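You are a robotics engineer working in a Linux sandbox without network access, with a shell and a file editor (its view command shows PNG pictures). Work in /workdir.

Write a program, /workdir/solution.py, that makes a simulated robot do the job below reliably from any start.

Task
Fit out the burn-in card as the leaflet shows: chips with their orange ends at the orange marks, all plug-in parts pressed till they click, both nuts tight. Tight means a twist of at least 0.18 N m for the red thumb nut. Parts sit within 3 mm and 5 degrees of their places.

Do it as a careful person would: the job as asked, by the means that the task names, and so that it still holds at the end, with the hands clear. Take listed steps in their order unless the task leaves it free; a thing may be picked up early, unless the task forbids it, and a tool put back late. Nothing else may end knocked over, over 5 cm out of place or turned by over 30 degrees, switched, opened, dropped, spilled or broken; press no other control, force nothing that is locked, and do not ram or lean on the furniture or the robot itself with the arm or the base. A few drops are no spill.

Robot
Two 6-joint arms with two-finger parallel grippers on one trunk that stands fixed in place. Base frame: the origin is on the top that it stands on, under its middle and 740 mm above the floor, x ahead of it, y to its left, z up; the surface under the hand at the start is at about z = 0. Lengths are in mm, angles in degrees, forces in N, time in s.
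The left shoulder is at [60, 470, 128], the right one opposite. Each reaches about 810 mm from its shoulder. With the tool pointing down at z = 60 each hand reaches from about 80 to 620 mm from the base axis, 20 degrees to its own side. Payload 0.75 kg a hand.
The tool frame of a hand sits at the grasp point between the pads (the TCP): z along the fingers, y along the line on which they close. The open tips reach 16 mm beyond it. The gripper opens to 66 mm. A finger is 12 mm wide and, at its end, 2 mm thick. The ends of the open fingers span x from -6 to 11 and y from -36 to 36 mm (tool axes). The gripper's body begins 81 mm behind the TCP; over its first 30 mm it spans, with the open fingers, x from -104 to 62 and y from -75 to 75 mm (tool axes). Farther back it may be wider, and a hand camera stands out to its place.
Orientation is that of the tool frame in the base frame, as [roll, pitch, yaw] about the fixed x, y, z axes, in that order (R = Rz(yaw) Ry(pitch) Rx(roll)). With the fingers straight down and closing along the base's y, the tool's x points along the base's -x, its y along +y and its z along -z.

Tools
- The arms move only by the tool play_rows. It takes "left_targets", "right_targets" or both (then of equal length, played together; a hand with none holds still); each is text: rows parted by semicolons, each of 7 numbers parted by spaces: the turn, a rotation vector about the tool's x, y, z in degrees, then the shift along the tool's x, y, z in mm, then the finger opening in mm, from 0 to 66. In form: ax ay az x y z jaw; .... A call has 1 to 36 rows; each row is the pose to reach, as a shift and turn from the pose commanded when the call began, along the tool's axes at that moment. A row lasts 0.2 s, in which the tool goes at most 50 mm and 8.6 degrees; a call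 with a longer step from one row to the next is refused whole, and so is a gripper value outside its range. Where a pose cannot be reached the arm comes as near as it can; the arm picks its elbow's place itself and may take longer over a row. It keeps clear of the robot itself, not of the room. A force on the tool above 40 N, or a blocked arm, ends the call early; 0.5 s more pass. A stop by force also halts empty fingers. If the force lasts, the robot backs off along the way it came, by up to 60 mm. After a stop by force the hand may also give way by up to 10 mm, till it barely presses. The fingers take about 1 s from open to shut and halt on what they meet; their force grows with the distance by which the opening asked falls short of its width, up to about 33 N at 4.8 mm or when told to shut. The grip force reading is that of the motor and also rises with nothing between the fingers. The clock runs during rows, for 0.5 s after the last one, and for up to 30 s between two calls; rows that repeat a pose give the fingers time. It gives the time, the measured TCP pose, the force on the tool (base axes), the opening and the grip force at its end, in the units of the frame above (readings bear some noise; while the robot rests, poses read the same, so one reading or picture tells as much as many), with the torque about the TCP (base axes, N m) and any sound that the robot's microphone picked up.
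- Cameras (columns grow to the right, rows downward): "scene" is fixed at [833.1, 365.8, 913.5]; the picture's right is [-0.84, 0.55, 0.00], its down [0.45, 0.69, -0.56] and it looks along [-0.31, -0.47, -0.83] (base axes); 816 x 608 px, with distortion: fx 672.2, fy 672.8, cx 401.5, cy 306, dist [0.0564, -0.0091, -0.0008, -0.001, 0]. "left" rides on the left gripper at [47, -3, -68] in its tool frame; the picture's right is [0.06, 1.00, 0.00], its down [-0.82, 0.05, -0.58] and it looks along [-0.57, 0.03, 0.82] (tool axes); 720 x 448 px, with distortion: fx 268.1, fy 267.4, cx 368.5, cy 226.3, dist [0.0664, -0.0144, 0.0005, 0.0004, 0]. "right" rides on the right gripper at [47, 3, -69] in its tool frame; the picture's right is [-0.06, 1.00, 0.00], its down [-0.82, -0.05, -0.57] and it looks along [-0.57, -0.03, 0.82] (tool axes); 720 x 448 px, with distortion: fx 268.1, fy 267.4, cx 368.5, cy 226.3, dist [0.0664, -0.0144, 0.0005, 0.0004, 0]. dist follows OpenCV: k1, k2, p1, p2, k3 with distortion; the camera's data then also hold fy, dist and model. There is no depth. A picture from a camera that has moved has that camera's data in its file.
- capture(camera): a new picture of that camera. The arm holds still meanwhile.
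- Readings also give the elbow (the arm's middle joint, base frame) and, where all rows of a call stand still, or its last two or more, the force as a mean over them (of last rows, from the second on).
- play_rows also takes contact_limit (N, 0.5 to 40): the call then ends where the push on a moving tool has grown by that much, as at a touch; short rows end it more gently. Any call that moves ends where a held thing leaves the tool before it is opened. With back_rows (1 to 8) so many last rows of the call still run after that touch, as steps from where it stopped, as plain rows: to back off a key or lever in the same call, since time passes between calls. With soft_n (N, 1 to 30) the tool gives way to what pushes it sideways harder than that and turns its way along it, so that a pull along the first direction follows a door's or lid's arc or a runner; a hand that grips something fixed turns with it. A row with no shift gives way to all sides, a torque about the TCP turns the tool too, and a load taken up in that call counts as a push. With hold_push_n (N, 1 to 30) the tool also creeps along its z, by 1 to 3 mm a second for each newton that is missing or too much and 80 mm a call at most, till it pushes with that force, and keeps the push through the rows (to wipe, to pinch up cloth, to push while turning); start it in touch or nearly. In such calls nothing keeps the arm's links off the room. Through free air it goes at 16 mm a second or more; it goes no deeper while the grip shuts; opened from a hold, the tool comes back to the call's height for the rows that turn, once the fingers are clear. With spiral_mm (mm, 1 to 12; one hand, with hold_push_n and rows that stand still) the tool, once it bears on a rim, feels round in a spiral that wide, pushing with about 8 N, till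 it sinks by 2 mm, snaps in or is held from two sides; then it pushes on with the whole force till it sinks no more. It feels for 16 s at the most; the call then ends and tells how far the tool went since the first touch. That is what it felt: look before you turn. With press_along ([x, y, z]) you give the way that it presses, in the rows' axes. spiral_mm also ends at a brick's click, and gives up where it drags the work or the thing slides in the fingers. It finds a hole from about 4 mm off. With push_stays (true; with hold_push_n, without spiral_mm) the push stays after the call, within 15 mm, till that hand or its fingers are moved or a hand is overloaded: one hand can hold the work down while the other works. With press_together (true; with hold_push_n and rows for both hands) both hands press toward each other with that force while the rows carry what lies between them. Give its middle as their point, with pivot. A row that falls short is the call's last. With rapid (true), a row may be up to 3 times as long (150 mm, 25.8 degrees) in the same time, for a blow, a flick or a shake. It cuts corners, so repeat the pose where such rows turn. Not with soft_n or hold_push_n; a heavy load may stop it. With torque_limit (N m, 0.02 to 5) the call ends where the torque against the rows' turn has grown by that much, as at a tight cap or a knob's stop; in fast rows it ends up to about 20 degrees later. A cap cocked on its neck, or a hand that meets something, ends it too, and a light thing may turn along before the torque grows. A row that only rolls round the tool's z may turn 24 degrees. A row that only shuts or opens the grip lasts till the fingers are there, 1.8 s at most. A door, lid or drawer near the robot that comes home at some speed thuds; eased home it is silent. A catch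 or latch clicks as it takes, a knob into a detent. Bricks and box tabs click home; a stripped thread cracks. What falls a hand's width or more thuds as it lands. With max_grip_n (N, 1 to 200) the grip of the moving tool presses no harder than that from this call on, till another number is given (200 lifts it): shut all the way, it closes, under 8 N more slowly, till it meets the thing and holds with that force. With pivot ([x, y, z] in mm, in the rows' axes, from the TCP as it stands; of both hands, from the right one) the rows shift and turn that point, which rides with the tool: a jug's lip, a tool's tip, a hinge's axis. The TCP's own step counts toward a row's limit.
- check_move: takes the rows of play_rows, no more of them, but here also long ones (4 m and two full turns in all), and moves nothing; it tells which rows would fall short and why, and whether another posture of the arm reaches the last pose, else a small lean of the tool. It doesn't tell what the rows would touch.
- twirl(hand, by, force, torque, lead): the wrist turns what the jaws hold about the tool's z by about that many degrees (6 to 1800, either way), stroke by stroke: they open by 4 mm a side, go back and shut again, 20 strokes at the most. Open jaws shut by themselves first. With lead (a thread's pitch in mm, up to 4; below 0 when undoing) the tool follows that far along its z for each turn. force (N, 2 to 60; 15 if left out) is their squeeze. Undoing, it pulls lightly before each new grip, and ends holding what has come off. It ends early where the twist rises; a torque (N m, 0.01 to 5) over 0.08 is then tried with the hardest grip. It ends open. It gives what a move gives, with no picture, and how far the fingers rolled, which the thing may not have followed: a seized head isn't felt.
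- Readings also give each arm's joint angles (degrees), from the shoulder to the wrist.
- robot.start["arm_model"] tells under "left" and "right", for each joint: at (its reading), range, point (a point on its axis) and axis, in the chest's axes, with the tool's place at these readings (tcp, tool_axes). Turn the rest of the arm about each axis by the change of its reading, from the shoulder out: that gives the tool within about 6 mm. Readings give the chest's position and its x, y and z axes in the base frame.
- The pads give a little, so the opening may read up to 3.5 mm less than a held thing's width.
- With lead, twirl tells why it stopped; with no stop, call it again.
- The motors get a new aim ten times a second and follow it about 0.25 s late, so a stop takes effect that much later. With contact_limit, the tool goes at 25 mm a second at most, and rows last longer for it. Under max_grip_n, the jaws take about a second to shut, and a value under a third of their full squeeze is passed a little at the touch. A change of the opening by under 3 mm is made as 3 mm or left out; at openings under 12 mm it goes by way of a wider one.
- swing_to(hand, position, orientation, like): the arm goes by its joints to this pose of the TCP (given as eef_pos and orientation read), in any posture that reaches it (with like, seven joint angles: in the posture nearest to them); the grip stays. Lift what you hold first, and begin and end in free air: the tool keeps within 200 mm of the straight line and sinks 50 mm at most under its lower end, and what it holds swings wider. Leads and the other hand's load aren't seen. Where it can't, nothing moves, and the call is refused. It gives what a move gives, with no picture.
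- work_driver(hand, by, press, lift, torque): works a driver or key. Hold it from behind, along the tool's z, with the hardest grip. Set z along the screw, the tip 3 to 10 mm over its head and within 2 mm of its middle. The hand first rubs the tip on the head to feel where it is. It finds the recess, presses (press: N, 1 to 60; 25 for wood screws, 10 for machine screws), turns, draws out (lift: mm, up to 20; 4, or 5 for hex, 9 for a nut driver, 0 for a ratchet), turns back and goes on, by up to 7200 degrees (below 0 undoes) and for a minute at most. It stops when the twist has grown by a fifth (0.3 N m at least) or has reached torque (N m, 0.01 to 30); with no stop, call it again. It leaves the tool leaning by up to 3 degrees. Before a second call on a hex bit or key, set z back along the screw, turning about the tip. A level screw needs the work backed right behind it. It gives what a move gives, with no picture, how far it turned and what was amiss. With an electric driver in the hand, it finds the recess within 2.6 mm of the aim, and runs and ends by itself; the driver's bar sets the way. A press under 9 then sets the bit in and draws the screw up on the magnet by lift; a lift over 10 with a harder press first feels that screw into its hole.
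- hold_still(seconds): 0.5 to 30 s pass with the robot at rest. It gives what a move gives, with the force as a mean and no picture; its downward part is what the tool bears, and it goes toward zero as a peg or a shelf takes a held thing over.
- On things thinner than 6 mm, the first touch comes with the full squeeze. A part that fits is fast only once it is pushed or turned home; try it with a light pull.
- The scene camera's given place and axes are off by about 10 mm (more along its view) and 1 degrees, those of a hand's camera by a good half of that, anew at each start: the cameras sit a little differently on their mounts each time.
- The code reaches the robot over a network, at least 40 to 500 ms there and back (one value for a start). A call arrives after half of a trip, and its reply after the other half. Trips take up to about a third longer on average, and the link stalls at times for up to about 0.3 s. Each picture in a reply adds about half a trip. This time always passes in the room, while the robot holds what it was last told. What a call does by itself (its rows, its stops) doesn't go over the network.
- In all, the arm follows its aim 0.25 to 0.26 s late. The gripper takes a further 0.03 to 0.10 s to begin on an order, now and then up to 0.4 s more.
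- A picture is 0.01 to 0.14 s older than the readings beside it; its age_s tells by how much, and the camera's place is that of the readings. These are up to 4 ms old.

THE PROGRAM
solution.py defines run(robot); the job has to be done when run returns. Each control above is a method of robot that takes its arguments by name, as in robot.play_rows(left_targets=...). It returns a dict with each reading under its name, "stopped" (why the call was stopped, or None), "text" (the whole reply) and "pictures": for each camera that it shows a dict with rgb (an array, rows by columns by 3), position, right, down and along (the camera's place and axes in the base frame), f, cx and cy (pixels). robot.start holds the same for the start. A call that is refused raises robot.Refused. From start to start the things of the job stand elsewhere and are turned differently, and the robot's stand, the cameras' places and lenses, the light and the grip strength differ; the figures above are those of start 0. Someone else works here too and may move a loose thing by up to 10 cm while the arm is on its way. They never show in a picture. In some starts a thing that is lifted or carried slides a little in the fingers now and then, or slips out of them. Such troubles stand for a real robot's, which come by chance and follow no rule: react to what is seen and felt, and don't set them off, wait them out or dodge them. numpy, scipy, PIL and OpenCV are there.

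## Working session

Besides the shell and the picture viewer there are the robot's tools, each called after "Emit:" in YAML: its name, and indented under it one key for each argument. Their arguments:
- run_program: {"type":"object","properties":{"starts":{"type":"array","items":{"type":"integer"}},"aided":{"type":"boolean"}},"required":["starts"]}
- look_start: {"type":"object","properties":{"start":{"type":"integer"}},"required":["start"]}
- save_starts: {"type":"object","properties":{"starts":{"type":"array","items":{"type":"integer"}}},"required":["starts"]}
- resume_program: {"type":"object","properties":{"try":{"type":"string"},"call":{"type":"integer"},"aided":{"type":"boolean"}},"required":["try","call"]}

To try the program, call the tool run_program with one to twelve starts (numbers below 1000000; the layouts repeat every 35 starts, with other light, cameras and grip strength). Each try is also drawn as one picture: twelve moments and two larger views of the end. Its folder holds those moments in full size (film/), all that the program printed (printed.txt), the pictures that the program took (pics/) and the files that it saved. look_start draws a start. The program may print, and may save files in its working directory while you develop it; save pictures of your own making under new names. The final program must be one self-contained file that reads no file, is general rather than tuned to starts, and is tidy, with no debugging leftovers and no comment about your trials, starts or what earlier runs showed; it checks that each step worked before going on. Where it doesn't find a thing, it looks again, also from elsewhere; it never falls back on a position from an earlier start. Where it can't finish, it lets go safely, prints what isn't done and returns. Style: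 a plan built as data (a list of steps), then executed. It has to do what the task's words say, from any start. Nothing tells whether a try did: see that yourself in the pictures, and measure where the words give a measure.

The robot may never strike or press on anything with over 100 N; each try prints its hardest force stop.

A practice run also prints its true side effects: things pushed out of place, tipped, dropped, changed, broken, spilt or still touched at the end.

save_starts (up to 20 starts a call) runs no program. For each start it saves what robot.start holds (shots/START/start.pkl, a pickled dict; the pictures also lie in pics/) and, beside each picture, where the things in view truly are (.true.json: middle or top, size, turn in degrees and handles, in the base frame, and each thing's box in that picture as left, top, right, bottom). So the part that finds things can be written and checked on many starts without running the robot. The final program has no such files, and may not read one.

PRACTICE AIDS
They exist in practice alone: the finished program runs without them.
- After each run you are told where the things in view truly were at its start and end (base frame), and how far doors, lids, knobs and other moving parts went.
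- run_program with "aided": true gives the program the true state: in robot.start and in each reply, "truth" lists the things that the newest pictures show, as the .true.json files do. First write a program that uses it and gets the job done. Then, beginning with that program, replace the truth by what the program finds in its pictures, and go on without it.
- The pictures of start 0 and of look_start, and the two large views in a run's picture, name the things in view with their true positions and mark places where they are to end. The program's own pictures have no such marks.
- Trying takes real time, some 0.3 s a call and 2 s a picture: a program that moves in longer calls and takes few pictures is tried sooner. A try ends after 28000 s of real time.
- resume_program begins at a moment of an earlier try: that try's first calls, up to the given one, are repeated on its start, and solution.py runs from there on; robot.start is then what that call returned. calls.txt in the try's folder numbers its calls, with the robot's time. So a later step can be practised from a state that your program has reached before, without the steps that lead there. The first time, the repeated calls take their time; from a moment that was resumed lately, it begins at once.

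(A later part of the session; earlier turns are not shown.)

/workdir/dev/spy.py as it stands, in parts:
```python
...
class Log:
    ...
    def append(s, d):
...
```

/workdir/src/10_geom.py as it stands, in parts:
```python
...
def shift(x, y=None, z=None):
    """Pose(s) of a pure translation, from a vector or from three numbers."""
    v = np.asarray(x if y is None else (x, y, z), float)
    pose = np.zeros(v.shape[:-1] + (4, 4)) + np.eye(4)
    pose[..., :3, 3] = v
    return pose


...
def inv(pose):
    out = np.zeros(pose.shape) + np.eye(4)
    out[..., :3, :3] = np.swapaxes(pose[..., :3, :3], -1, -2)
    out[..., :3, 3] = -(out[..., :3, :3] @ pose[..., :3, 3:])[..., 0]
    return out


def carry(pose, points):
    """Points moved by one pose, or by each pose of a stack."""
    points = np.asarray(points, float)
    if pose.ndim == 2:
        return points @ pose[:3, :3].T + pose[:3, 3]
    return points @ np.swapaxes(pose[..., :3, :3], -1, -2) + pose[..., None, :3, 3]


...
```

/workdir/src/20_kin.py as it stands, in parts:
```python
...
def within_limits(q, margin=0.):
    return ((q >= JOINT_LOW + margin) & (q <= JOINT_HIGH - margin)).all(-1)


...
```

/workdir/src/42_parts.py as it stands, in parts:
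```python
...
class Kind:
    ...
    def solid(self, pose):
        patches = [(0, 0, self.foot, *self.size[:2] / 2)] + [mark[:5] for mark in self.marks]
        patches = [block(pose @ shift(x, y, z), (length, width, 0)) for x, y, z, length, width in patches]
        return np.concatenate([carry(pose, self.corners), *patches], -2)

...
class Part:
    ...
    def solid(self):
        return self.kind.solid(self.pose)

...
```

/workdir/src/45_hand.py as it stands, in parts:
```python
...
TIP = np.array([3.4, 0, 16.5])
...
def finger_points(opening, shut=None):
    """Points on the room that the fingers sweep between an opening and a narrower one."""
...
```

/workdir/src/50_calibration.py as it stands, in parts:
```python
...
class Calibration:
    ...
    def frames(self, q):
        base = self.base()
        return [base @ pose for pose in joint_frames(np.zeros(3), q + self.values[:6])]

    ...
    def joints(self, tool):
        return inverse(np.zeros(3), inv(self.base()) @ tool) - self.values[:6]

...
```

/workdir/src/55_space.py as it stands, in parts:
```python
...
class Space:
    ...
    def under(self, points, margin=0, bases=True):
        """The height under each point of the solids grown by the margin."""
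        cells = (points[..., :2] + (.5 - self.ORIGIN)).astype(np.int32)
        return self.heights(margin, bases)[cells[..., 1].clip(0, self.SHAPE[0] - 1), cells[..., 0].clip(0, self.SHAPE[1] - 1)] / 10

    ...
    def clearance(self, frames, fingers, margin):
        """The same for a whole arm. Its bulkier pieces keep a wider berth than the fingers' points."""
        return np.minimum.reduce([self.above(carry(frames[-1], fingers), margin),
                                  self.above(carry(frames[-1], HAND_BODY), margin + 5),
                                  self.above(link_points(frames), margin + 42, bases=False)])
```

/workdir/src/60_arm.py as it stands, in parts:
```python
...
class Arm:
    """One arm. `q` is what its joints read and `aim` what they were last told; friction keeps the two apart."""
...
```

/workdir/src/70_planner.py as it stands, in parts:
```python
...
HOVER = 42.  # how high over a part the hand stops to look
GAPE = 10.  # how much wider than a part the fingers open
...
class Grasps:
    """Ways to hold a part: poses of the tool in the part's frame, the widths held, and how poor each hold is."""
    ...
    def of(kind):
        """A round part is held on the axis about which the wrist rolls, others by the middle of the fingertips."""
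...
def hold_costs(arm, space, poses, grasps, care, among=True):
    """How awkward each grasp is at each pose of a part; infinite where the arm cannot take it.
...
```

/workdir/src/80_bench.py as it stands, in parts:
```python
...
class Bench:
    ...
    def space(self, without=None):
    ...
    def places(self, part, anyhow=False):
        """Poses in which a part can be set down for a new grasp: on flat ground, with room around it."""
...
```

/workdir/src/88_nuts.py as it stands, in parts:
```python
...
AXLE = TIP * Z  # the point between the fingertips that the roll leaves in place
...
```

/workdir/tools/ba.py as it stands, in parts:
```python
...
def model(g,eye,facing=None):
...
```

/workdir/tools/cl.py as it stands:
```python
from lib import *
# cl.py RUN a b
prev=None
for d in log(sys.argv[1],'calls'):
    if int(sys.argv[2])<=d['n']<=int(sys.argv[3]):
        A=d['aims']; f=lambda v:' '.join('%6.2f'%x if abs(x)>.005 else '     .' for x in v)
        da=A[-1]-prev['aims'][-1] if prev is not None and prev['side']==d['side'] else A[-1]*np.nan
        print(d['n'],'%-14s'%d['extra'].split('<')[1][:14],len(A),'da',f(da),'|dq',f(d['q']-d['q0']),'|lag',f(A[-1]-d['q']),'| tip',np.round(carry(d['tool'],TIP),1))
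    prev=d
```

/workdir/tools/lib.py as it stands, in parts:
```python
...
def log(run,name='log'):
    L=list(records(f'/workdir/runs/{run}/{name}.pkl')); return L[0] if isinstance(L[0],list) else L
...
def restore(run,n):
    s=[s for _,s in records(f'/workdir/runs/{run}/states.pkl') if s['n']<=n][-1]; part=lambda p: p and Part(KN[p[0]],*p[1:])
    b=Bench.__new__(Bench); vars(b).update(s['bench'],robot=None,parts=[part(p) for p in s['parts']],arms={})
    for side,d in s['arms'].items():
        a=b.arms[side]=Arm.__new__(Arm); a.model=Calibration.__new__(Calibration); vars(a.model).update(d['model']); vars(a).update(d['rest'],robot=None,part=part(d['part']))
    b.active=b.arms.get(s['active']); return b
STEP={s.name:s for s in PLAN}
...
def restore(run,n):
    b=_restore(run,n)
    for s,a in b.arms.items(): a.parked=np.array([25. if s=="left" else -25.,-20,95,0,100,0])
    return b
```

View /workdir/view/a.png

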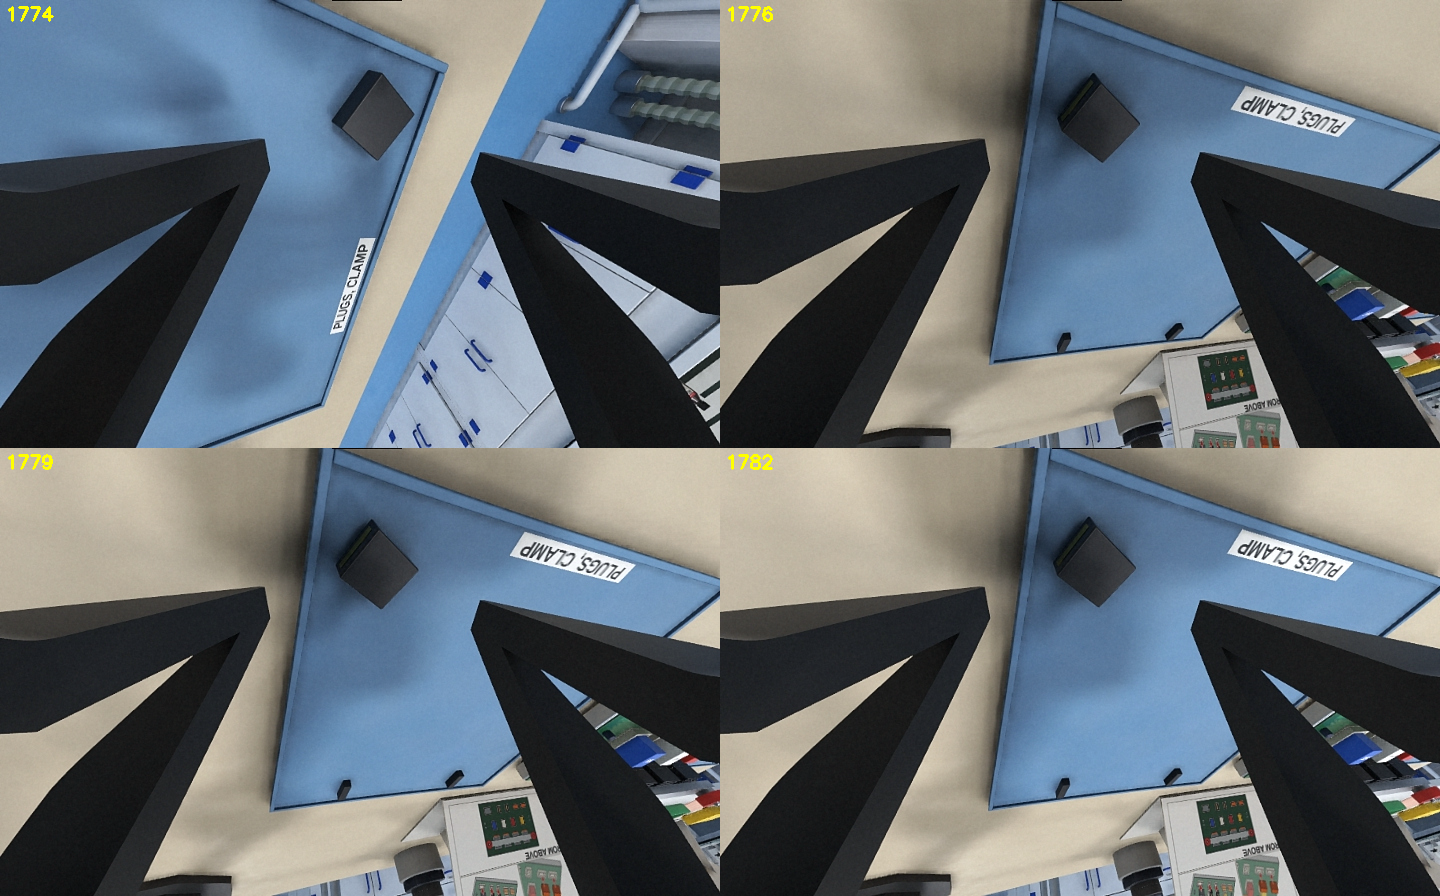

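```bash
cd /workdir/tools; python3 - <<'E'
from lib import *
b=restore('025_start24',1779); part=[p for p in b.parts if not p.site][0]; kind=part.kind; G=Grasps.of(kind); sp=b.space(part)
for side,arm in b.arms.items():
    c=hold_costs(arm,sp,part.pose@kind.equals,G,.25); print(side,np.isfinite(c).sum(1),c.min())
    e=hold_costs(arm,sp,b.card@STEP['J2'].seat@kind.equals,G,1.); print(' ends',np.isfinite(e).sum(1),e.min())
arm=b.arms['left']
tools=part.pose@G.poses; ok=(np.abs(tools[:,2,1])<.2)&(tools[:,2,2]<-.45); q=arm.model.joints(tools); r=ok&within_limits(q,2); print(ok.sum(),r.sum())
above=arm.model.joints(shift(HOVER*Z)@tools); r2=r&within_limits(above,2); print(r2.sum())
for k in np.nonzero(r2)[0]:
    fr=arm.model.frames(q[k]); fp=finger_points(G.widths[k]+GAPE,G.widths[k]); room=sp.clearance(fr,fp,2); P=carry(fr[-1],fp); j=(P[:,2]-sp.under(P,2)).argmin()
    if room>-3: print(G.widths[k],carry(G.poses[k],TIP),'lean %.0f'%np.degrees(np.arccos(-tools[k,2,2])),'room %.1f'%room,P[j],fp[j])
print(carry(inv(b.trays[0][0]),part.solid()[:8]))
E
```

```text
left [127 126] 0.3550938054191952
 ends [0 0] inf
right [0 0] inf
 ends [27 27] 0.9912635084304932
386 202
198
24.0 [ 0.  3. -3.] lean 60 room -1.1 [636.62 293.54  13.08] [  8.3 -19.3  16.5]
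24.0 [0. 3. 0.] lean 60 room -1.1 [637.98 296.21  13.08] [  8.3 -19.3  16.5]
24.0 [0. 3. 2.] lean 60 room -1.1 [638.89 298.    13.08] [  8.3 -19.3  16.5]
24.0 [0. 3. 6.] lean 60 room -1.1 [640.7  301.56  13.08] [  8.3 -19.3  16.5]
24.0 [ 0. -3. -3.] lean 45 room -2.1 [636.16 292.63   7.86] [  8.3 -19.3  16.5]
24.0 [ 0. -3.  0.] lean 45 room -2.1 [637.52 295.31   7.86] [  8.3 -19.3  16.5]
24.0 [ 0. -3.  2.] lean 45 room -2.1 [638.43 297.09   7.86] [  8.3 -19.3  16.5]
24.0 [ 0. -3.  6.] lean 45 room -2.1 [640.24 300.66   7.86] [  8.3 -19.3  16.5]
24.0 [ 0.  0. -3.] lean 45 room 0.9 [636.16 292.63  10.86] [  8.3 -19.3  16.5]
24.0 [0. 0. 0.] lean 45 room 0.9 [637.52 295.31  10.86] [  8.3 -19.3  16.5]
24.0 [0. 0. 2.] lean 45 room 0.9 [638.43 297.09  10.86] [  8.3 -19.3  16.5]
24.0 [0. 0. 6.] lean 45 room 0.9 [640.24 300.66  10.86] [  8.3 -19.3  16.5]
24.0 [ 0.  3. -3.] lean 45 room 3.9 [636.16 292.63  13.86] [  8.3 -19.3  16.5]
24.0 [0. 3. 0.] lean 45 room 3.9 [637.52 295.31  13.86] [  8.3 -19.3  16.5]
24.0 [0. 3. 2.] lean 45 room 3.9 [638.43 297.09  13.86] [  8.3 -19.3  16.5]
24.0 [0. 3. 6.] lean 45 room 3.9 [640.24 300.66  13.86] [  8.3 -19.3  16.5]
24.0 [ 0. -3. -3.] lean 30 room -1.1 [635.81 291.94   8.87] [  8.3 -19.3  16.5]
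24.0 [ 0. -3.  0.] lean 30 room -1.1 [637.17 294.61   8.88] [  8.3 -19.3  16.5]
24.0 [ 0. -3.  2.] lean 30 room -1.1 [638.07 296.4    8.88] [  8.3 -19.3  16.5]
24.0 [ 0. -3.  6.] lean 30 room -1.1 [639.88 299.97   8.88] [  8.3 -19.3  16.5]
24.0 [ 0.  0. -3.] lean 30 room 1.9 [635.81 291.94  11.87] [  8.3 -19.3  16.5]
24.0 [0. 0. 0.] lean 30 room 1.9 [637.17 294.61  11.88] [  8.3 -19.3  16.5]
24.0 [0. 0. 2.] lean 30 room 1.9 [638.07 296.4   11.88] [  8.3 -19.3  16.5]
24.0 [0. 0. 6.] lean 30 room 1.9 [639.88 299.97  11.88] [  8.3 -19.3  16.5]
24.0 [ 0.  3. -3.] lean 30 room 4.9 [635.81 291.94  14.87] [  8.3 -19.3  16.5]
24.0 [0. 3. 0.] lean 30 room 4.9 [637.17 294.61  14.88] [  8.3 -19.3  16.5]
24.0 [0. 3. 2.] lean 30 room 4.9 [638.07 296.4   14.88] [  8.3 -19.3  16.5]
24.0 [0. 3. 6.] lean 30 room 4.9 [639.88 299.97  14.88] [  8.3 -19.3  16.5]
24.0 [ 0. -3. -3.] lean 15 room 0.1 [635.59 291.5   10.06] [  8.3 -19.3  16.5]
24.0 [ 0. -3.  0.] lean 15 room 0.1 [636.95 294.18  10.06] [  8.3 -19.3  16.5]
24.0 [ 0. -3.  2.] lean 15 room 0.1 [637.85 295.96  10.06] [  8.3 -19.3  16.5]
24.0 [ 0. -3.  6.] lean 15 room 0.1 [639.66 299.53  10.06] [  8.3 -19.3  16.5]
24.0 [ 0.  0. -3.] lean 15 room 3.1 [635.59 291.5   13.06] [  8.3 -19.3  16.5]
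24.0 [0. 0. 0.] lean 15 room 3.1 [636.95 294.18  13.06] [  8.3 -19.3  16.5]
24.0 [0. 0. 2.] lean 15 room 3.1 [637.85 295.96  13.06] [  8.3 -19.3  16.5]
24.0 [0. 0. 6.] lean 15 room 3.1 [639.66 299.53  13.06] [  8.3 -19.3  16.5]
24.0 [ 0.  3. -3.] lean 15 room 6.1 [635.59 291.5   16.06] [  8.3 -19.3  16.5]
24.0 [0. 3. 0.] lean 15 room 6.1 [636.95 294.18  16.06] [  8.3 -19.3  16.5]
24.0 [0. 3. 2.] lean 15 room 6.1 [637.85 295.96  16.06] [  8.3 -19.3  16.5]
24.0 [0. 3. 6.] lean 15 room 6.1 [639.66 299.53  16.06] [  8.3 -19.3  16.5]
24.0 [ 0. -3. -3.] lean 0 room 1.3 [635.52 291.35  11.32] [  8.3 -19.3  16.5]
24.0 [ 0. -3.  0.] lean 0 room 1.3 [636.87 294.03  11.32] [  8.3 -19.3  16.5]
24.0 [ 0. -3.  2.] lean 0 room 1.3 [637.78 295.81  11.33] [  8.3 -19.3  16.5]
24.0 [ 0. -3.  6.] lean 0 room 1.3 [639.59 299.38  11.33] [  8.3 -19.3  16.5]
24.0 [ 0.  0. -3.] lean 0 room 4.3 [635.52 291.35  14.32] [  8.3 -19.3  16.5]
24.0 [0. 0. 0.] lean 0 room 4.3 [636.87 294.03  14.32] [  8.3 -19.3  16.5]
24.0 [0. 0. 2.] lean 0 room 4.3 [637.78 295.81  14.33] [  8.3 -19.3  16.5]
24.0 [0. 0. 6.] lean 0 room 4.3 [639.59 299.38  14.33] [  8.3 -19.3  16.5]
24.0 [ 0.  3. -3.] lean 0 room 7.3 [635.52 291.35  17.32] [  8.3 -19.3  16.5]
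24.0 [0. 3. 0.] lean 0 room 7.3 [636.87 294.03  17.32] [  8.3 -19.3  16.5]
24.0 [0. 3. 2.] lean 0 room 7.3 [637.78 295.81  17.33] [  8.3 -19.3  16.5]
24.0 [0. 3. 6.] lean 0 room 7.3 [639.59 299.38  17.33] [  8.3 -19.3  16.5]
24.0 [ 0. -3. -3.] lean 15 room 0.1 [639.87 299.94  10.06] [ -1.5 -19.3  16.5]
24.0 [ 0. -3.  0.] lean 15 room 0.1 [641.23 302.62  10.06] [ -1.5 -19.3  16.5]
24.0 [ 0. -3.  2.] lean 15 room 0.1 [642.14 304.4   10.06] [ -1.5 -19.3  16.5]
24.0 [ 0. -3.  6.] lean 15 room 0.1 [643.95 307.97  10.06] [ -1.5 -19.3  16.5]
24.0 [ 0.  0. -3.] lean 15 room 3.1 [639.87 299.94  13.06] [ -1.5 -19.3  16.5]
24.0 [0. 0. 0.] lean 15 room 3.1 [641.23 302.62  13.06] [ -1.5 -19.3  16.5]
24.0 [0. 0. 2.] lean 15 room 3.1 [642.14 304.4   13.06] [ -1.5 -19.3  16.5]
24.0 [ 0.  3. -3.] lean 15 room 6.1 [639.87 299.94  16.06] [ -1.5 -19.3  16.5]
24.0 [0. 3. 0.] lean 15 room 6.1 [641.23 302.62  16.06] [ -1.5 -19.3  16.5]
24.0 [ 0. -3. -3.] lean 15 room 0.1 [639.87 299.94  10.06] [ 8.3 19.3 16.5]
24.0 [ 0. -3.  0.] lean 15 room 0.1 [641.23 302.62  10.06] [ 8.3 19.3 16.5]
24.0 [ 0. -3.  2.] lean 15 room 0.1 [642.14 304.4   10.06] [ 8.3 19.3 16.5]
24.0 [ 0. -3.  6.] lean 15 room 0.1 [643.95 307.97  10.06] [ 8.3 19.3 16.5]
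24.0 [ 0.  0. -3.] lean 15 room 3.1 [639.87 299.94  13.06] [ 8.3 19.3 16.5]
24.0 [0. 0. 0.] lean 15 room 3.1 [641.23 302.62  13.06] [ 8.3 19.3 16.5]
24.0 [0. 0. 2.] lean 15 room 3.1 [642.14 304.4   13.06] [ 8.3 19.3 16.5]
24.0 [0. 0. 6.] lean 15 room 3.1 [643.95 307.97  13.06] [ 8.3 19.3 16.5]
24.0 [ 0.  3. -3.] lean 15 room 6.1 [639.87 299.94  16.06] [ 8.3 19.3 16.5]
24.0 [0. 3. 0.] lean 15 room 6.1 [641.23 302.62  16.06] [ 8.3 19.3 16.5]
24.0 [0. 3. 2.] lean 15 room 6.1 [642.14 304.4   16.06] [ 8.3 19.3 16.5]
24.0 [ 0. -3. -3.] lean 0 room 1.3 [635.52 291.35  11.32] [-1.5 19.3 16.5]
24.0 [ 0. -3.  0.] lean 0 room 1.3 [636.87 294.03  11.32] [-1.5 19.3 16.5]
24.0 [ 0. -3.  2.] lean 0 room 1.3 [637.78 295.81  11.33] [-1.5 19.3 16.5]
24.0 [ 0. -3.  6.] lean 0 room 1.3 [639.59 299.38  11.33] [-1.5 19.3 16.5]
24.0 [ 0.  0. -3.] lean 0 room 4.3 [635.52 291.35  14.32] [-1.5 19.3 16.5]
24.0 [0. 0. 0.] lean 0 room 4.3 [636.87 294.03  14.32] [-1.5 19.3 16.5]
24.0 [0. 0. 2.] lean 0 room 4.3 [637.78 295.81  14.33] [-1.5 19.3 16.5]
24.0 [0. 0. 6.] lean 0 room 4.3 [639.59 299.38  14.33] [-1.5 19.3 16.5]
24.0 [ 0.  3. -3.] lean 0 room 7.3 [635.52 291.35  17.32] [-1.5 19.3 16.5]
24.0 [0. 3. 0.] lean 0 room 7.3 [636.87 294.03  17.32] [-1.5 19.3 16.5]
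24.0 [0. 3. 2.] lean 0 room 7.3 [637.78 295.81  17.33] [-1.5 19.3 16.5]
24.0 [0. 3. 6.] lean 0 room 7.3 [639.59 299.38  17.33] [-1.5 19.3 16.5]
24.0 [ 0. -3. -3.] lean 15 room 0.1 [635.59 291.5   10.06] [-1.5 19.3 16.5]
24.0 [ 0. -3.  0.] lean 15 room 0.1 [636.95 294.18  10.06] [-1.5 19.3 16.5]
24.0 [ 0. -3.  2.] lean 15 room 0.1 [637.85 295.96  10.06] [-1.5 19.3 16.5]
24.0 [ 0. -3.  6.] lean 15 room 0.1 [639.66 299.53  10.06] [-1.5 19.3 16.5]
24.0 [ 0.  0. -3.] lean 15 room 3.1 [635.59 291.5   13.06] [-1.5 19.3 16.5]
24.0 [0. 0. 0.] lean 15 room 3.1 [636.95 294.18  13.06] [-1.5 19.3 16.5]
24.0 [0. 0. 2.] lean 15 room 3.1 [637.85 295.96  13.06] [-1.5 19.3 16.5]
24.0 [0. 0. 6.] lean 15 room 3.1 [639.66 299.53  13.06] [-1.5 19.3 16.5]
24.0 [ 0.  3. -3.] lean 15 room 6.1 [635.59 291.5   16.06] [-1.5 19.3 16.5]
24.0 [0. 3. 0.] lean 15 room 6.1 [636.95 294.18  16.06] [-1.5 19.3 16.5]
24.0 [0. 3. 2.] lean 15 room 6.1 [637.85 295.96  16.06] [-1.5 19.3 16.5]
24.0 [0. 3. 6.] lean 15 room 6.1 [639.66 299.53  16.06] [-1.5 19.3 16.5]
24.0 [ 0. -3. -3.] lean 30 room -1.1 [635.81 291.94   8.87] [-1.5 19.3 16.5]
24.0 [ 0. -3.  0.] lean 30 room -1.1 [637.17 294.61   8.88] [-1.5 19.3 16.5]
24.0 [ 0. -3.  2.] lean 30 room -1.1 [638.07 296.4    8.88] [-1.5 19.3 16.5]
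24.0 [ 0. -3.  6.] lean 30 room -1.1 [639.88 299.97   8.88] [-1.5 19.3 16.5]
24.0 [ 0.  0. -3.] lean 30 room 1.9 [635.81 291.94  11.87] [-1.5 19.3 16.5]
24.0 [0. 0. 0.] lean 30 room 1.9 [637.17 294.61  11.88] [-1.5 19.3 16.5]
24.0 [0. 0. 2.] lean 30 room 1.9 [638.07 296.4   11.88] [-1.5 19.3 16.5]
24.0 [0. 0. 6.] lean 30 room 1.9 [639.88 299.97  11.88] [-1.5 19.3 16.5]
24.0 [ 0.  3. -3.] lean 30 room 4.9 [635.81 291.94  14.87] [-1.5 19.3 16.5]
24.0 [0. 3. 0.] lean 30 room 4.9 [637.17 294.61  14.88] [-1.5 19.3 16.5]
24.0 [0. 3. 2.] lean 30 room 4.9 [638.07 296.4   14.88] [-1.5 19.3 16.5]
24.0 [0. 3. 6.] lean 30 room 4.9 [639.88 299.97  14.88] [-1.5 19.3 16.5]
24.0 [ 0. -3. -3.] lean 45 room -2.1 [636.16 292.63   7.86] [-1.5 19.3 16.5]
24.0 [ 0. -3.  0.] lean 45 room -2.1 [637.52 295.31   7.86] [-1.5 19.3 16.5]
24.0 [ 0. -3.  2.] lean 45 room -2.1 [638.43 297.09   7.86] [-1.5 19.3 16.5]
24.0 [ 0. -3.  6.] lean 45 room -2.1 [640.24 300.66   7.86] [-1.5 19.3 16.5]
24.0 [ 0.  0. -3.] lean 45 room 0.9 [636.16 292.63  10.86] [-1.5 19.3 16.5]
24.0 [0. 0. 0.] lean 45 room 0.9 [637.52 295.31  10.86] [-1.5 19.3 16.5]
24.0 [0. 0. 2.] lean 45 room 0.9 [638.43 297.09  10.86] [-1.5 19.3 16.5]
24.0 [0. 0. 6.] lean 45 room 0.9 [640.24 300.66  10.86] [-1.5 19.3 16.5]
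24.0 [ 0.  3. -3.] lean 45 room 3.9 [636.16 292.63  13.86] [-1.5 19.3 16.5]
24.0 [0. 3. 0.] lean 45 room 3.9 [637.52 295.31  13.86] [-1.5 19.3 16.5]
24.0 [0. 3. 2.] lean 45 room 3.9 [638.43 297.09  13.86] [-1.5 19.3 16.5]
24.0 [0. 3. 6.] lean 45 room 3.9 [640.24 300.66  13.86] [-1.5 19.3 16.5]
26.0 [-3.  6.  0.] lean 60 room 0.9 [627.99 329.82  17.79] [ 9.5 23.  11. ]
26.0 [0. 0. 0.] lean 60 room -2.7 [625.32 331.18  11.79] [ 9.5 23.  11. ]
26.0 [0. 2. 0.] lean 60 room -0.7 [625.32 331.18  13.79] [ 9.5 23.  11. ]
26.0 [0. 6. 0.] lean 60 room 3.3 [625.32 331.18  17.79] [ 9.5 23.  11. ]
26.0 [3. 2. 0.] lean 60 room -1.4 [626.21 327.7   12.08] [ 8.3 20.3 16.5]
26.0 [-3. -3.  0.] lean 30 room -1.5 [627.8  329.92  13.04] [ 9.5 23.  11. ]
26.0 [-3.  0.  0.] lean 30 room 1.5 [627.8  329.92  16.04] [ 9.5 23.  11. ]
26.0 [-3.  2.  0.] lean 30 room 3.5 [627.8  329.92  18.04] [ 9.5 23.  11. ]
26.0 [ 0. -3.  0.] lean 30 room -1.5 [625.12 331.28  13.04] [ 9.5 23.  11. ]
26.0 [0. 0. 0.] lean 30 room 1.5 [625.12 331.28  16.04] [ 9.5 23.  11. ]
26.0 [0. 2. 0.] lean 30 room 3.5 [625.12 331.28  18.04] [ 9.5 23.  11. ]
26.0 [3. 0. 0.] lean 30 room -1.6 [624.61 328.51  11.88] [ 8.3 20.3 16.5]
26.0 [3. 2. 0.] lean 30 room 0.4 [624.61 328.51  13.88] [ 8.3 20.3 16.5]
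26.0 [-3. -3.  0.] lean 15 room 0.1 [611.15 289.81  10.06] [  8.3 -20.3  16.5]
26.0 [-3.  0.  0.] lean 15 room 3.1 [611.15 289.81  13.06] [  8.3 -20.3  16.5]
26.0 [-3.  2.  0.] lean 15 room 5.1 [611.15 289.81  15.06] [  8.3 -20.3  16.5]
26.0 [ 0. -3.  0.] lean 15 room 0.1 [608.47 291.17  10.06] [  8.3 -20.3  16.5]
26.0 [0. 0. 0.] lean 15 room 3.1 [608.47 291.17  13.06] [  8.3 -20.3  16.5]
26.0 [0. 2. 0.] lean 15 room 5.1 [608.47 291.17  15.06] [  8.3 -20.3  16.5]
26.0 [3. 0. 0.] lean 15 room -0.4 [624.17 328.73  13.06] [ 8.3 20.3 16.5]
26.0 [3. 2. 0.] lean 15 room 1.6 [624.17 328.73  15.06] [ 8.3 20.3 16.5]
26.0 [-3. -3.  0.] lean 0 room 1.3 [619.74 285.45  11.32] [ -1.5 -20.3  16.5]
26.0 [-3.  0.  0.] lean 0 room 4.3 [619.74 285.45  14.32] [ -1.5 -20.3  16.5]
26.0 [-3.  2.  0.] lean 0 room 6.3 [619.74 285.45  16.32] [ -1.5 -20.3  16.5]
26.0 [ 0. -3.  0.] lean 0 room 1.3 [617.06 286.81  11.33] [ -1.5 -20.3  16.5]
26.0 [0. 0. 0.] lean 0 room 4.3 [617.06 286.81  14.33] [ -1.5 -20.3  16.5]
26.0 [0. 2. 0.] lean 0 room 6.3 [617.06 286.81  16.33] [ -1.5 -20.3  16.5]
26.0 [ 3. -3.  0.] lean 0 room -2.2 [624.02 328.81  11.33] [ 8.3 20.3 16.5]
26.0 [3. 0. 0.] lean 0 room 0.8 [624.02 328.81  14.33] [ 8.3 20.3 16.5]
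26.0 [3. 2. 0.] lean 0 room 2.8 [624.02 328.81  16.33] [ 8.3 20.3 16.5]
26.0 [-3. -3.  0.] lean 30 room -1.9 [627.18 330.23  12.64] [ -3.5 -23.   11. ]
26.0 [-3.  0.  0.] lean 30 room 1.1 [627.18 330.23  15.64] [ -3.5 -23.   11. ]
26.0 [-3.  2.  0.] lean 30 room 3.1 [627.18 330.23  17.64] [ -3.5 -23.   11. ]
26.0 [ 0. -3.  0.] lean 30 room -1.9 [624.51 331.59  12.64] [ -3.5 -23.   11. ]
26.0 [0. 0. 0.] lean 30 room 1.1 [624.51 331.59  15.64] [ -3.5 -23.   11. ]
26.0 [0. 2. 0.] lean 30 room 3.1 [624.51 331.59  17.64] [ -3.5 -23.   11. ]
26.0 [3. 0. 0.] lean 30 room -1.6 [624.61 328.51  11.88] [ -1.5 -20.3  16.5]
26.0 [3. 2. 0.] lean 30 room 0.4 [624.61 328.51  13.88] [ -1.5 -20.3  16.5]
[[-113.7  -129.61   20.65]
 [-134.83 -118.98   20.65]
 [-134.83 -118.98    8.  ]
 [-113.7  -129.61    8.  ]
 [-102.18 -106.69   20.65]
 [-123.31  -96.07   20.65]
 [-123.31  -96.07    8.  ]
 [-102.18 -106.69    8.  ]]
```

```bash
cd /workdir/tools; grep " move " ../runs/025_start24/trace.txt | tail -16 | sed 's/  */ /g' | cut -c1-170; python3 - <<'E'
from lib import *
b=restore('025_start24',1779); part=[p for p in b.parts if not p.site][0]; kind=part.kind; G=Grasps.of(kind); sp=b.space(part)
e=hold_costs(b.arms['right'],sp,b.card@STEP['J2'].seat@kind.equals,G,1.).min(0); last=np.isfinite(e)
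print(set((w,int(np.degrees(np.arccos(-p[2,2]))+.5)) for w,p in zip(G.widths[last],G.poses[last])))
P=b.places(part,True); print(len(P))
cl=hold_costs(b.arms['left'],sp,P,G,.25); cr=hold_costs(b.arms['right'],sp,P,G,.25)
sp_=np.round(P[:,:2,3]); 
for s in np.unique(sp_,axis=0):
    m=(sp_==s).all(1); up=m&(P[:,2,2]>.5)
    print(s,'L',np.isfinite(cl[m]).any(1).sum(),'R',np.isfinite(cr[m]).any(1).sum(),'both',(np.isfinite(cl[m]).any(1)&np.isfinite(cr[m]).any(1)).sum(),'R-last',np.isfinite(cr[m][:,last]).any(1).sum())
E
```

```text
1333 2301s move fuse holder [613.1 104. 14.3] z [-0.4 -0.9 -0. ] left w26 [-3. 0. 0.] 30>30 c6.1 [313. 286. 6.3]
1361 2357s move fuse holder [314.3 283.7 6.3] z [ 0.9 0.5 -0. ] left w24 [ 0. 0. -3.] 45>45 c4.0 [434. 286. 21.]
1396 2421s move fuse holder [432.6 286. 21. ] z [0. 0. 1.] left w24 [ 0. 0. -3.] 0>0 c1.7 [350. 0. 13.]
1434 2485s move fuse holder [350.2 -1.4 13. ] z [-0. 0. 1.] right w13 [3. 0. 0.] 15>15 c0.5 final
1478 2569s move fuse holder [548.5 182.9 14.3] z [-1. -0.1 -0. ] left w24 [ 0. 0. -3.] 45>45 c4.1 [434. 286. 21.]
1505 2616s move fuse holder [432. 286.4 21. ] z [0. 0. 1.] left w13 [0. 0. 0.] 0>0 c1.7 [350. 0. 13.]
1535 2668s move fuse holder [350.5 -2. 13. ] z [-0. -0. 1.] right w24 [ 0. -3. 0.] 15>15 c0.6 final
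1584 2761s move relay [437.8 198.4 18.8] z [-0.7 -0.7 -0. ] left w30 [0. 0. 0.] 45>45 c5.0 [321. 286. 17.]
1614 2815s move relay [319.2 288. 17. ] z [-0. 0. 1.] left w22 [ 3. 0. -3.] 45>45 c2.8 final
1664 2897s move shorting plug [604. 263.8 14.3] z [-0.4 -0.9 -0. ] left w24 [ 0. 0. -3.] 45>45 c4.7 [443. 241. 21.]
1698 2955s move shorting plug [442.6 241.7 21. ] z [-0. 0. 1.] left w24 [-0. 0. -3.] 0>0 c1.9 [350. 0. 13.]
1732 3012s move shorting plug [350.4 -0.5 13. ] z [ 0. -0. 1.] right w13 [-3. 0. 0.] 15>15 c0.7 final
1776 3094s move shorting plug [621.9 307.3 14.3] z [0.4 0.9 0. ] NONE
1779 3106s move shorting plug [621.9 307.1 14.3] z [0.5 0.9 0. ] NONE
1782 3119s move shorting plug [621.8 307.1 14.3] z [0.5 0.9 0. ] NONE
1785 3131s move shorting plug [622. 307.1 14.3] z [0.5 0.9 0. ] NONE
{(np.float64(24.0), 30), (np.float64(24.0), 45)}
1200
[ 262. -372.] L 0 R 60 both 0 R-last 8
[262. 138.] L 60 R 0 both 0 R-last 0
[262. 238.] L 60 R 0 both 0 R-last 0
[311. 188.] L 60 R 0 both 0 R-last 0
[313. 286.] L 60 R 0 both 0 R-last 0
[350.   0.] L 60 R 16 both 16 R-last 0
[352. -70.] L 12 R 60 both 12 R-last 0
[ 353. -140.] L 0 R 60 both 0 R-last 0
[ 354. -210.] L 0 R 60 both 0 R-last 0
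[ 401. -321.] L 0 R 60 both 0 R-last 22
[441. 101.] L 60 R 0 both 0 R-last 0
[442. 171.] L 60 R 0 both 0 R-last 0
[443. 241.] L 60 R 0 both 0 R-last 0
[ 472. -321.] L 0 R 60 both 0 R-last 22
[512. 101.] L 60 R 0 both 0 R-last 0
[513. 171.] L 60 R 0 both 0 R-last 0
[514. 241.] L 60 R 0 both 0 R-last 0
[582. 100.] L 60 R 0 both 0 R-last 0
[583. 170.] L 60 R 0 both 0 R-last 0
[584. 240.] L 60 R 0 both 0 R-last 0
```

```bash
cd /workdir/tools; awk '$1>=745 && $1<=800' ../runs/025_start27/trace.txt | sed 's/  */ /g' | cut -c1-330 | grep -v axle | head -30; python3 cl.py 025_start27 756 773; cat near.py
```

```text
751 1326s TEXT play_rows ['stopped in row 6 (right hand): the held thing left the tool; the commanded pose is now the measured one']
751 1326s STOP play_rows stopped in row 6 (right hand): the held thing left the tool; the commanded pose is now the measured one
751 1326s note what=stroke width=15.0 turned=1078.7
758 1337s card [ 1.4 4.3 0.2 0.2 -0.1 -2.1] 60 108
758 1337s note what=stance side=right q=[ 50.6 44.2 46.8 4.8 79.6 -160. ] lean=10.0
767 1352s TEXT play_rows ['the right upper arm leant on something, up to 11 N']
768 1354s TEXT play_rows ['the right upper arm leant on something, up to 12 N']
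769 1356s TEXT play_rows ['the right upper arm leant on something, up to 13 N']
770 1358s TEXT play_rows ['the right upper arm leant on something, up to 13 N']
770 1358s MISHAP the fingers met something beside the nut
770 1358s == recover
771 1360s TEXT play_rows ['the right upper arm leant on something, up to 31 N', 'stopped in row 8 (right hand): the arm was blocked (upper arm on something outside); the commanded pose is now the measured one']
771 1360s STOP play_rows stopped in row 8 (right hand): the arm was blocked (upper arm on something outside); the commanded pose is now the measured one
771 1360s MISHAP the right arm was stopped: stopped in row 8 (right hand): the arm was blocked (upper arm on something outside); the commanded pose is now the measured one
771 1360s == recover
771 1360s == run the nut at S2 down
772 1362s TEXT play_rows ['the right upper arm leant on something, up to 21 N']
776 1375s card [ 2.8 -0.6 -0.1 0.1 0.3 -0.2] 72 75
776 1375s note what=stance side=left q=[ -49.5 45.2 44.5 -5.8 81.2 -160. ] lean=10.0
793 1404s note what=stroke width=28.5 turned=1398.4
798 1416s note what=stroke width=28.2 turned=1718.1
757 drop_follow    13 da  -2.47   2.59  11.54   0.03  -9.44 -93.38 |dq  -2.51   2.16  10.85   0.14  -8.72 -93.29 |lag  -0.08  -0.45  -0.35  -0.01  -0.14   0.08 | tip [448.2   1.  142.4]
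759 drop_follow    4 da  -0.03   5.88  -6.32  -0.02   3.20   0.04 |dq  -0.02   5.51  -5.34  -0.09   2.54      . |lag  -0.09  -0.08  -1.33   0.06   0.51   0.12 | tip [453.9   6.8 115.5]
760 step           3 da      .   0.84      .      .      .      . |dq   0.01   1.53  -1.32   0.01   0.93   0.05 |lag  -0.09  -0.77  -0.01   0.05  -0.42   0.07 | tip [454.1   7.2 106.6]
761 step           2 da      .   0.35      .      .      .      . |dq  -0.02      .   0.76   0.04  -0.66  -0.07 |lag  -0.07  -0.42  -0.77      .   0.24   0.14 | tip [454.1   7.1 102.5]
762 step           2 da      .  -2.49      .      .      .      . |dq  -0.01  -0.66  -0.25  -0.03   0.27   0.08 |lag  -0.06  -2.26  -0.52   0.04  -0.03   0.06 | tip [454.3   7.1 110.8]
763 step           2 da      .   2.25      .      .      .      . |dq   0.02   0.32   0.09  -0.04   0.06  -0.04 |lag  -0.09  -0.33  -0.61   0.08  -0.09   0.11 | tip [453.8   6.7 106.8]
764 step           3 da      .   0.74      .      .      .      . |dq   0.02   0.22   0.70  -0.04  -0.71   0.07 |lag  -0.11   0.19  -1.31   0.11   0.62   0.03 | tip [453.9   6.8 100.8]
765 step           3 da      .   0.03      .      .      .      . |dq  -0.06   0.26  -0.07   0.12   0.08  -0.14 |lag  -0.05  -0.04  -1.24  -0.01   0.54   0.17 | tip [453.9   6.5  98.4]
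766 step           3 da      .   0.43      .      .      .      . |dq   0.03   0.44  -0.27  -0.11   0.42   0.09 |lag  -0.07  -0.05  -0.97   0.10   0.12   0.08 | tip [453.5   5.8  95. ]
767 step           3 da      .   0.28      .      .      .      . |dq   0.01   0.37  -0.64   0.03   0.34   0.04 |lag  -0.08  -0.14  -0.34   0.07  -0.22   0.04 | tip [453.8   6.4  94.7]
768 step           3 da      .   0.66      .      .      .      . |dq      .   0.17   0.60   0.01  -0.45  -0.02 |lag  -0.08   0.34  -0.93   0.05   0.22   0.06 | tip [453.4   6.   89.6]
769 step           3 da      .  -0.05      .      .      .      . |dq      .   0.04  -0.07   0.01   0.04  -0.09 |lag  -0.09   0.25  -0.86   0.04   0.19   0.15 | tip [453.4   6.1  89.6]
770 step           3 da      .   0.26      .      .      .      . |dq   0.01      .   0.05  -0.05  -0.13   0.10 |lag  -0.10   0.52  -0.92   0.09   0.32   0.06 | tip [453.6   6.4  89.5]
771 drop_follow    7 da  -0.03   1.67 -13.20  -0.01  10.50   0.49 |dq  -0.08   0.44 -10.40  -0.23   8.50   0.54 |lag  -0.05   1.75  -3.72   0.31   2.31   0.01 | tip [454.7   5.6 140.2]
772 drop_follow    7 da   0.05 -14.85   3.72  -0.31  -2.31  -0.01 |dq  -0.23 -12.31   0.46   0.24  -0.16  -0.06 |lag   0.23  -0.79  -0.46  -0.24   0.16   0.06 | tip [444.8  -7.6 265.5]
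from lib import *
# near.py RUN n : what is under the hand's parts at a call
run,n=sys.argv[1],int(sys.argv[2]); L=log(run); room=[d for d in L if d.get('tag')=='room'][0]
V=[d for d in L if d.get('tag')=='view' and d['n']<=n][-1]; C=[d for d in L if d.get('tag')=='cardfit' and d['n']<=n][-1]['pose']
c=[d for d in log(run,'calls') if d['n']<=n][-1]; T=c['tool']; b=bench_at(room,V,level(C))
print('q',c['q'],'lean %.0f'%np.degrees(np.arccos(-T[2,2])),'force',c['force'],'w',c['width'], 'tip',carry(inv(C),carry(T,TIP)),'z',(inv(C)@T)[:3,2],'x',(inv(C)@T)[:3,0])
for p in b.parts:
    if p.site:
        s=carry(inv(T),p.kind.rims.moved(p.pose).points); H=np.vstack([HAND_BODY,finger_points(c['width'])])
        D=np.linalg.norm(s[:,None]-H,axis=2); i,j=np.unravel_index(D.argmin(),D.shape)
        if D.min()<22: print(p.site,'part point in tool',s[i],'hand',H[j],'%.1f'%D.min())
sp=b.space(); P=carry(T,HAND_BODY); h=P[:,2]-sp.under(P); k=np.argsort(h)[:3]; print([(HAND_BODY[i],round(h[i],1)) for i in k])
```

```bash
cd /workdir/tools; grep -h -o "TEXT.*" ../runs/02[2-5]*/trace.txt | sed 's/[0-9.]\+/N/g' | sort | uniq -c | sort -rn | cut -c1-220 | head -20; grep -c leant ../runs/0[12]*/trace.txt | grep -v ":0"; python3 cl.py 025_start27 738 753 | cut -c1-210; awk '$1>=725 && $1<=752' ../runs/025_start27/trace.txt | sed 's/  */ /g' | cut -c1-130
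```

```text
    321 TEXT play_rows ['heard: snap']
     16 TEXT play_rows ['stopped in row N (right hand): the held thing left the tool; the commanded pose is now the measured one']
     10 TEXT play_rows ['stopped in row N (left hand): the force on the tool passed its limit at N N (the readings are from after the stop); the commanded pose is now the measured one']
      8 TEXT play_rows ['the right upper arm leant on something, up to N N']
      6 TEXT play_rows ['stopped in row N (right hand): the force on the tool passed its limit at N N (the readings are from after the stop); the commanded pose is now the measured one']
      3 TEXT play_rows ['stopped in row N (left hand): the held thing left the tool; the commanded pose is now the measured one']
      3 TEXT play_rows ['heard: pop']
      1 TEXT play_rows ['the right upper arm leant on something, up to N N', 'stopped in row N (right hand): the arm was blocked (upper arm on something outside); the commanded pose is now the measured one']
      1 TEXT play_rows ['the left wrist leant on something, up to N N']
      1 TEXT play_rows ['heard: thud']
      1 TEXT play_rows ['heard: thud', 'stopped in row N (right hand): the held thing left the tool; the commanded pose is now the measured one']
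      1 TEXT play_rows ['heard: snap', 'stopped in row N (right hand): the force on the tool passed its limit at N N (the readings are from after the stop); the commanded pose is now the measured one']
../runs/013_start6/trace.txt:3
../runs/024_start8/trace.txt:1
../runs/025_start27/trace.txt:6
../runs/025_start57/trace.txt:3
738 step           3 da      .  -2.52      .      .      .      . |dq  -0.04  -0.59  -0.21   0.07   0.16  -0.06 |lag  -0.04  -2.64  -0.04  -0.10  -0.44  -0.06 | tip [446.7   0.6  83.8]
739 step           2 da      .   2.67      .      .      .      . |dq   0.01   0.51  -0.14  -0.02  -0.18   0.01 |lag  -0.05  -0.48   0.09  -0.08  -0.25  -0.08 | tip [447.2   1.2  79.4]
740 step           3 da      .  -2.72      .      .      .      . |dq  -0.02  -0.91   0.32  -0.01  -0.26   0.02 |lag  -0.04  -2.29  -0.23  -0.07      .  -0.10 | tip [447.6   1.4  87.2]
741 step           2 da      .   2.18      .      .      .      . |dq   0.02   0.06   0.09  -0.06  -0.02   0.03 |lag  -0.06  -0.17  -0.32  -0.01   0.02  -0.13 | tip [447.4   1.2  86. ]
742 step           2 da      .   0.20      .      .      .      . |dq  -0.01   0.39   0.15   0.05  -0.11      . |lag  -0.05  -0.36  -0.47  -0.06   0.13  -0.13 | tip [447.1   0.9  81.2]
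743 clasp          1 da      .      .      .      .      .      . |dq  -0.02   0.04  -0.02  -0.09   0.01  -0.01 |lag  -0.03  -0.40  -0.45   0.03   0.12  -0.12 | tip [447.5   0.5  80.9]
744 run_down       1 da      .      .      .      .      . 320.00 |dq   0.03   0.48  -0.28  -0.01  -0.37 319.50 |lag  -0.06  -0.89  -0.17   0.04   0.49   0.37 | tip [446.7   3.7  77.8]
745 run_down       1 da      .      .      .      .      .  -0.37 |dq  -0.03   0.08  -0.29  -0.09   0.71   0.11 |lag  -0.03  -0.97   0.12   0.13  -0.22  -0.11 | tip [446.2   2.1  78.2]
746 unhand         1 da      .      .      .      .      .      . |dq   0.01   0.03  -0.05      .   0.02   0.01 |lag  -0.04  -1.00   0.17   0.13  -0.25  -0.12 | tip [446.2   2.2  78.2]
747 clasp          1 da      .      .      .      .      . -319.63 |dq   1.71  -0.07   1.09   0.69   0.88 -317.88 |lag  -1.75  -0.93  -0.92  -0.55  -1.13  -1.86 | tip [427.5   7.   71.8]
748 step           4 da      .  -2.71      .      .      .      . |dq  -1.83  -1.28  -0.43  -0.31  -0.64  -1.74 |lag   0.07  -2.36  -0.49  -0.24  -0.49  -0.12 | tip [446.3  -0.9  88.1]
749 step           2 da      .   2.43      .      .      .      . |dq   0.07   0.45   0.10  -0.21  -0.81   0.03 |lag      .  -0.38  -0.59  -0.04   0.32  -0.15 | tip [447.8   0.8  83.3]
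750 clasp          1 da      .      .      .      .      .      . |dq   0.06   0.27  -0.29  -0.01   0.55   0.02 |lag  -0.06  -0.65  -0.30  -0.03  -0.23  -0.18 | tip [446.6   0.3  81.8]
751 run_down       1 da      .      .      .      .      . 320.00 |dq   2.11  -0.19  -0.02   0.52  -0.57  93.02 |lag  -2.17  -0.46  -0.28  -0.55   0.33 226.81 | tip [428.   11.8  83.3]
752 run_down       1 da   2.17   0.46   0.28   0.55  -0.33 -226.81 |dq      .  -0.01   0.03   0.03  -0.05  -0.40 |lag      .   0.01  -0.03  -0.03   0.05   0.40 | tip [428.   11.9  83.3]
753 unhand         1 da      .      .      .      .      .      . |dq   0.21   0.12  -0.21  -0.01   0.06   0.01 |lag  -0.20  -0.10   0.18  -0.02      .   0.39 | tip [426.6  13.5  83.3]
725 1274s note what=axle error=[-0.9 -0.9 0.4]
725 1274s note what=axle error=[-0.9 -0.9 0.4]
727 1279s note what=stroke width=27.9 turned=319.4
730 1285s note what=axle error=[-0.5 -1.5 -4.9]
732 1288s note what=axle error=[-0.1 -0.5 -0.1]
732 1288s note what=axle error=[-0.1 -0.5 -0.1]
734 1294s note what=stroke width=27.9 turned=639.0
737 1299s note what=axle error=[-1.7 -0.6 -5.9]
742 1307s note what=axle error=[-0.9 0.2 -1.3]
742 1307s note what=axle error=[-0.9 0.2 -1.3]
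744 1313s note what=stroke width=28.2 turned=958.7
747 1319s note what=axle error=[-20.4 6.3 -10.5]
749 1322s note what=axle error=[-0.1 0.2 0.8]
749 1322s note what=axle error=[-0.1 0.2 0.8]
751 1326s TEXT play_rows ['stopped in row 6 (right hand): the held thing left the tool; the commanded pose is now the measured one
751 1326s STOP play_rows stopped in row 6 (right hand): the held thing left the tool; the commanded pose is now the measured one
751 1326s note what=stroke width=15.0 turned=1078.7
```

```bash
cd /workdir/tools; cat > sag.py <<'E'
from lib import *
a=Arm.__new__(Arm); a.lags=Arm.LAGS.copy(); R={'clasp':[],'run_down':[]}
for run in sorted(glob.glob('/workdir/runs/02[45]*')):
    run=os.path.basename(run); prev=None
    for d in log(run,'calls'):
        e=d['extra'].split('<')
        if e[0]=='wind' and e[1] in R and prev is not None and abs(d['q'][5]-d['q0'][5])>200:
            lag=d['aims'][-1]-d['q0']; mid=(a.lag(d['q0'],False)+a.lag(d['q0'],True))/2
            R[e[1]].append([*(lag-mid)[[0,1,2,3,4]],*(d['q']-d['q0'])[[0,1,2,3,4]],*(carry(d['tool'],AXLE)-carry(prev['tool'],AXLE)),carry(d['tool'],AXLE)[2],d['q'][2]])
        prev=d
for k,r in R.items():
    r=np.array(r); print(k,len(r))
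    for j in range(5):
        c=np.polyfit(r[:,j],r[:,5+j],1); print('  j%d off %.2f+-%.2f dq %.2f+-%.2f slope %.2f icpt %.2f res %.2f'%(j,r[:,j].mean(),r[:,j].std(),r[:,5+j].mean(),r[:,5+j].std(),*c,np.std(r[:,5+j]-np.polyval(c,r[:,j]))))
    print('  dz',np.percentile(r[:,12],[0,1,5,25,50,75,95,100]),'z',np.percentile(r[:,13],[0,1,5,25,50,75,95,100]),'dxy',np.percentile(np.hypot(r[:,10],r[:,11]),[50,95,99,100]))
    c=np.linalg.lstsq(np.c_[r[:,[1,2,4]],np.ones(len(r))],r[:,12],rcond=None)[0]; print('  dz fit',c,np.std(r[:,12]-np.c_[r[:,[1,2,4]],np.ones(len(r))]@c))
E
python3 sag.py
```

```text
clasp 223
  j0 off -0.01+-0.11 dq -0.03+-0.29 slope 0.49 icpt -0.02 res 0.28
  j1 off 0.46+-0.21 dq 0.03+-0.06 slope 0.11 icpt -0.03 res 0.05
  j2 off -0.12+-0.35 dq -0.01+-0.20 slope 0.21 icpt 0.01 res 0.19
  j3 off -0.02+-0.11 dq -0.02+-0.15 slope 0.56 icpt -0.01 res 0.13
  j4 off 0.19+-0.24 dq 0.08+-0.24 slope 0.52 icpt -0.02 res 0.20
  dz [-6.19 -2.8  -1.87 -0.41 -0.1   0.11  1.19  3.76] z [71.46 72.62 73.92 75.84 76.79 77.45 78.55 80.11] dxy [ 0.69  1.78  2.61 42.54]
  dz fit [-2.72 -1.99  0.19  0.81] 0.8473154634514598
run_down 260
  j0 off -0.02+-0.11 dq 0.00+-0.07 slope 0.14 icpt 0.01 res 0.07
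  j1 off 0.56+-0.27 dq 0.10+-0.11 slope 0.26 icpt -0.05 res 0.09
  j2 off -0.12+-0.34 dq -0.01+-0.21 slope 0.18 icpt 0.01 res 0.20
  j3 off -0.00+-0.10 dq 0.02+-0.09 slope 0.46 icpt 0.02 res 0.08
  j4 off 0.12+-0.22 dq -0.10+-0.22 slope 0.57 icpt -0.17 res 0.19
  dz [-4.49 -3.22 -2.41 -1.09 -0.68 -0.36  0.01  1.27] z [72.44 73.38 74.58 75.99 76.85 77.75 79.19 81.3 ] dxy [0.65 1.92 2.31 2.52]
  dz fit [-2.16 -0.59  1.09  0.2 ] 0.5671309339524163
```

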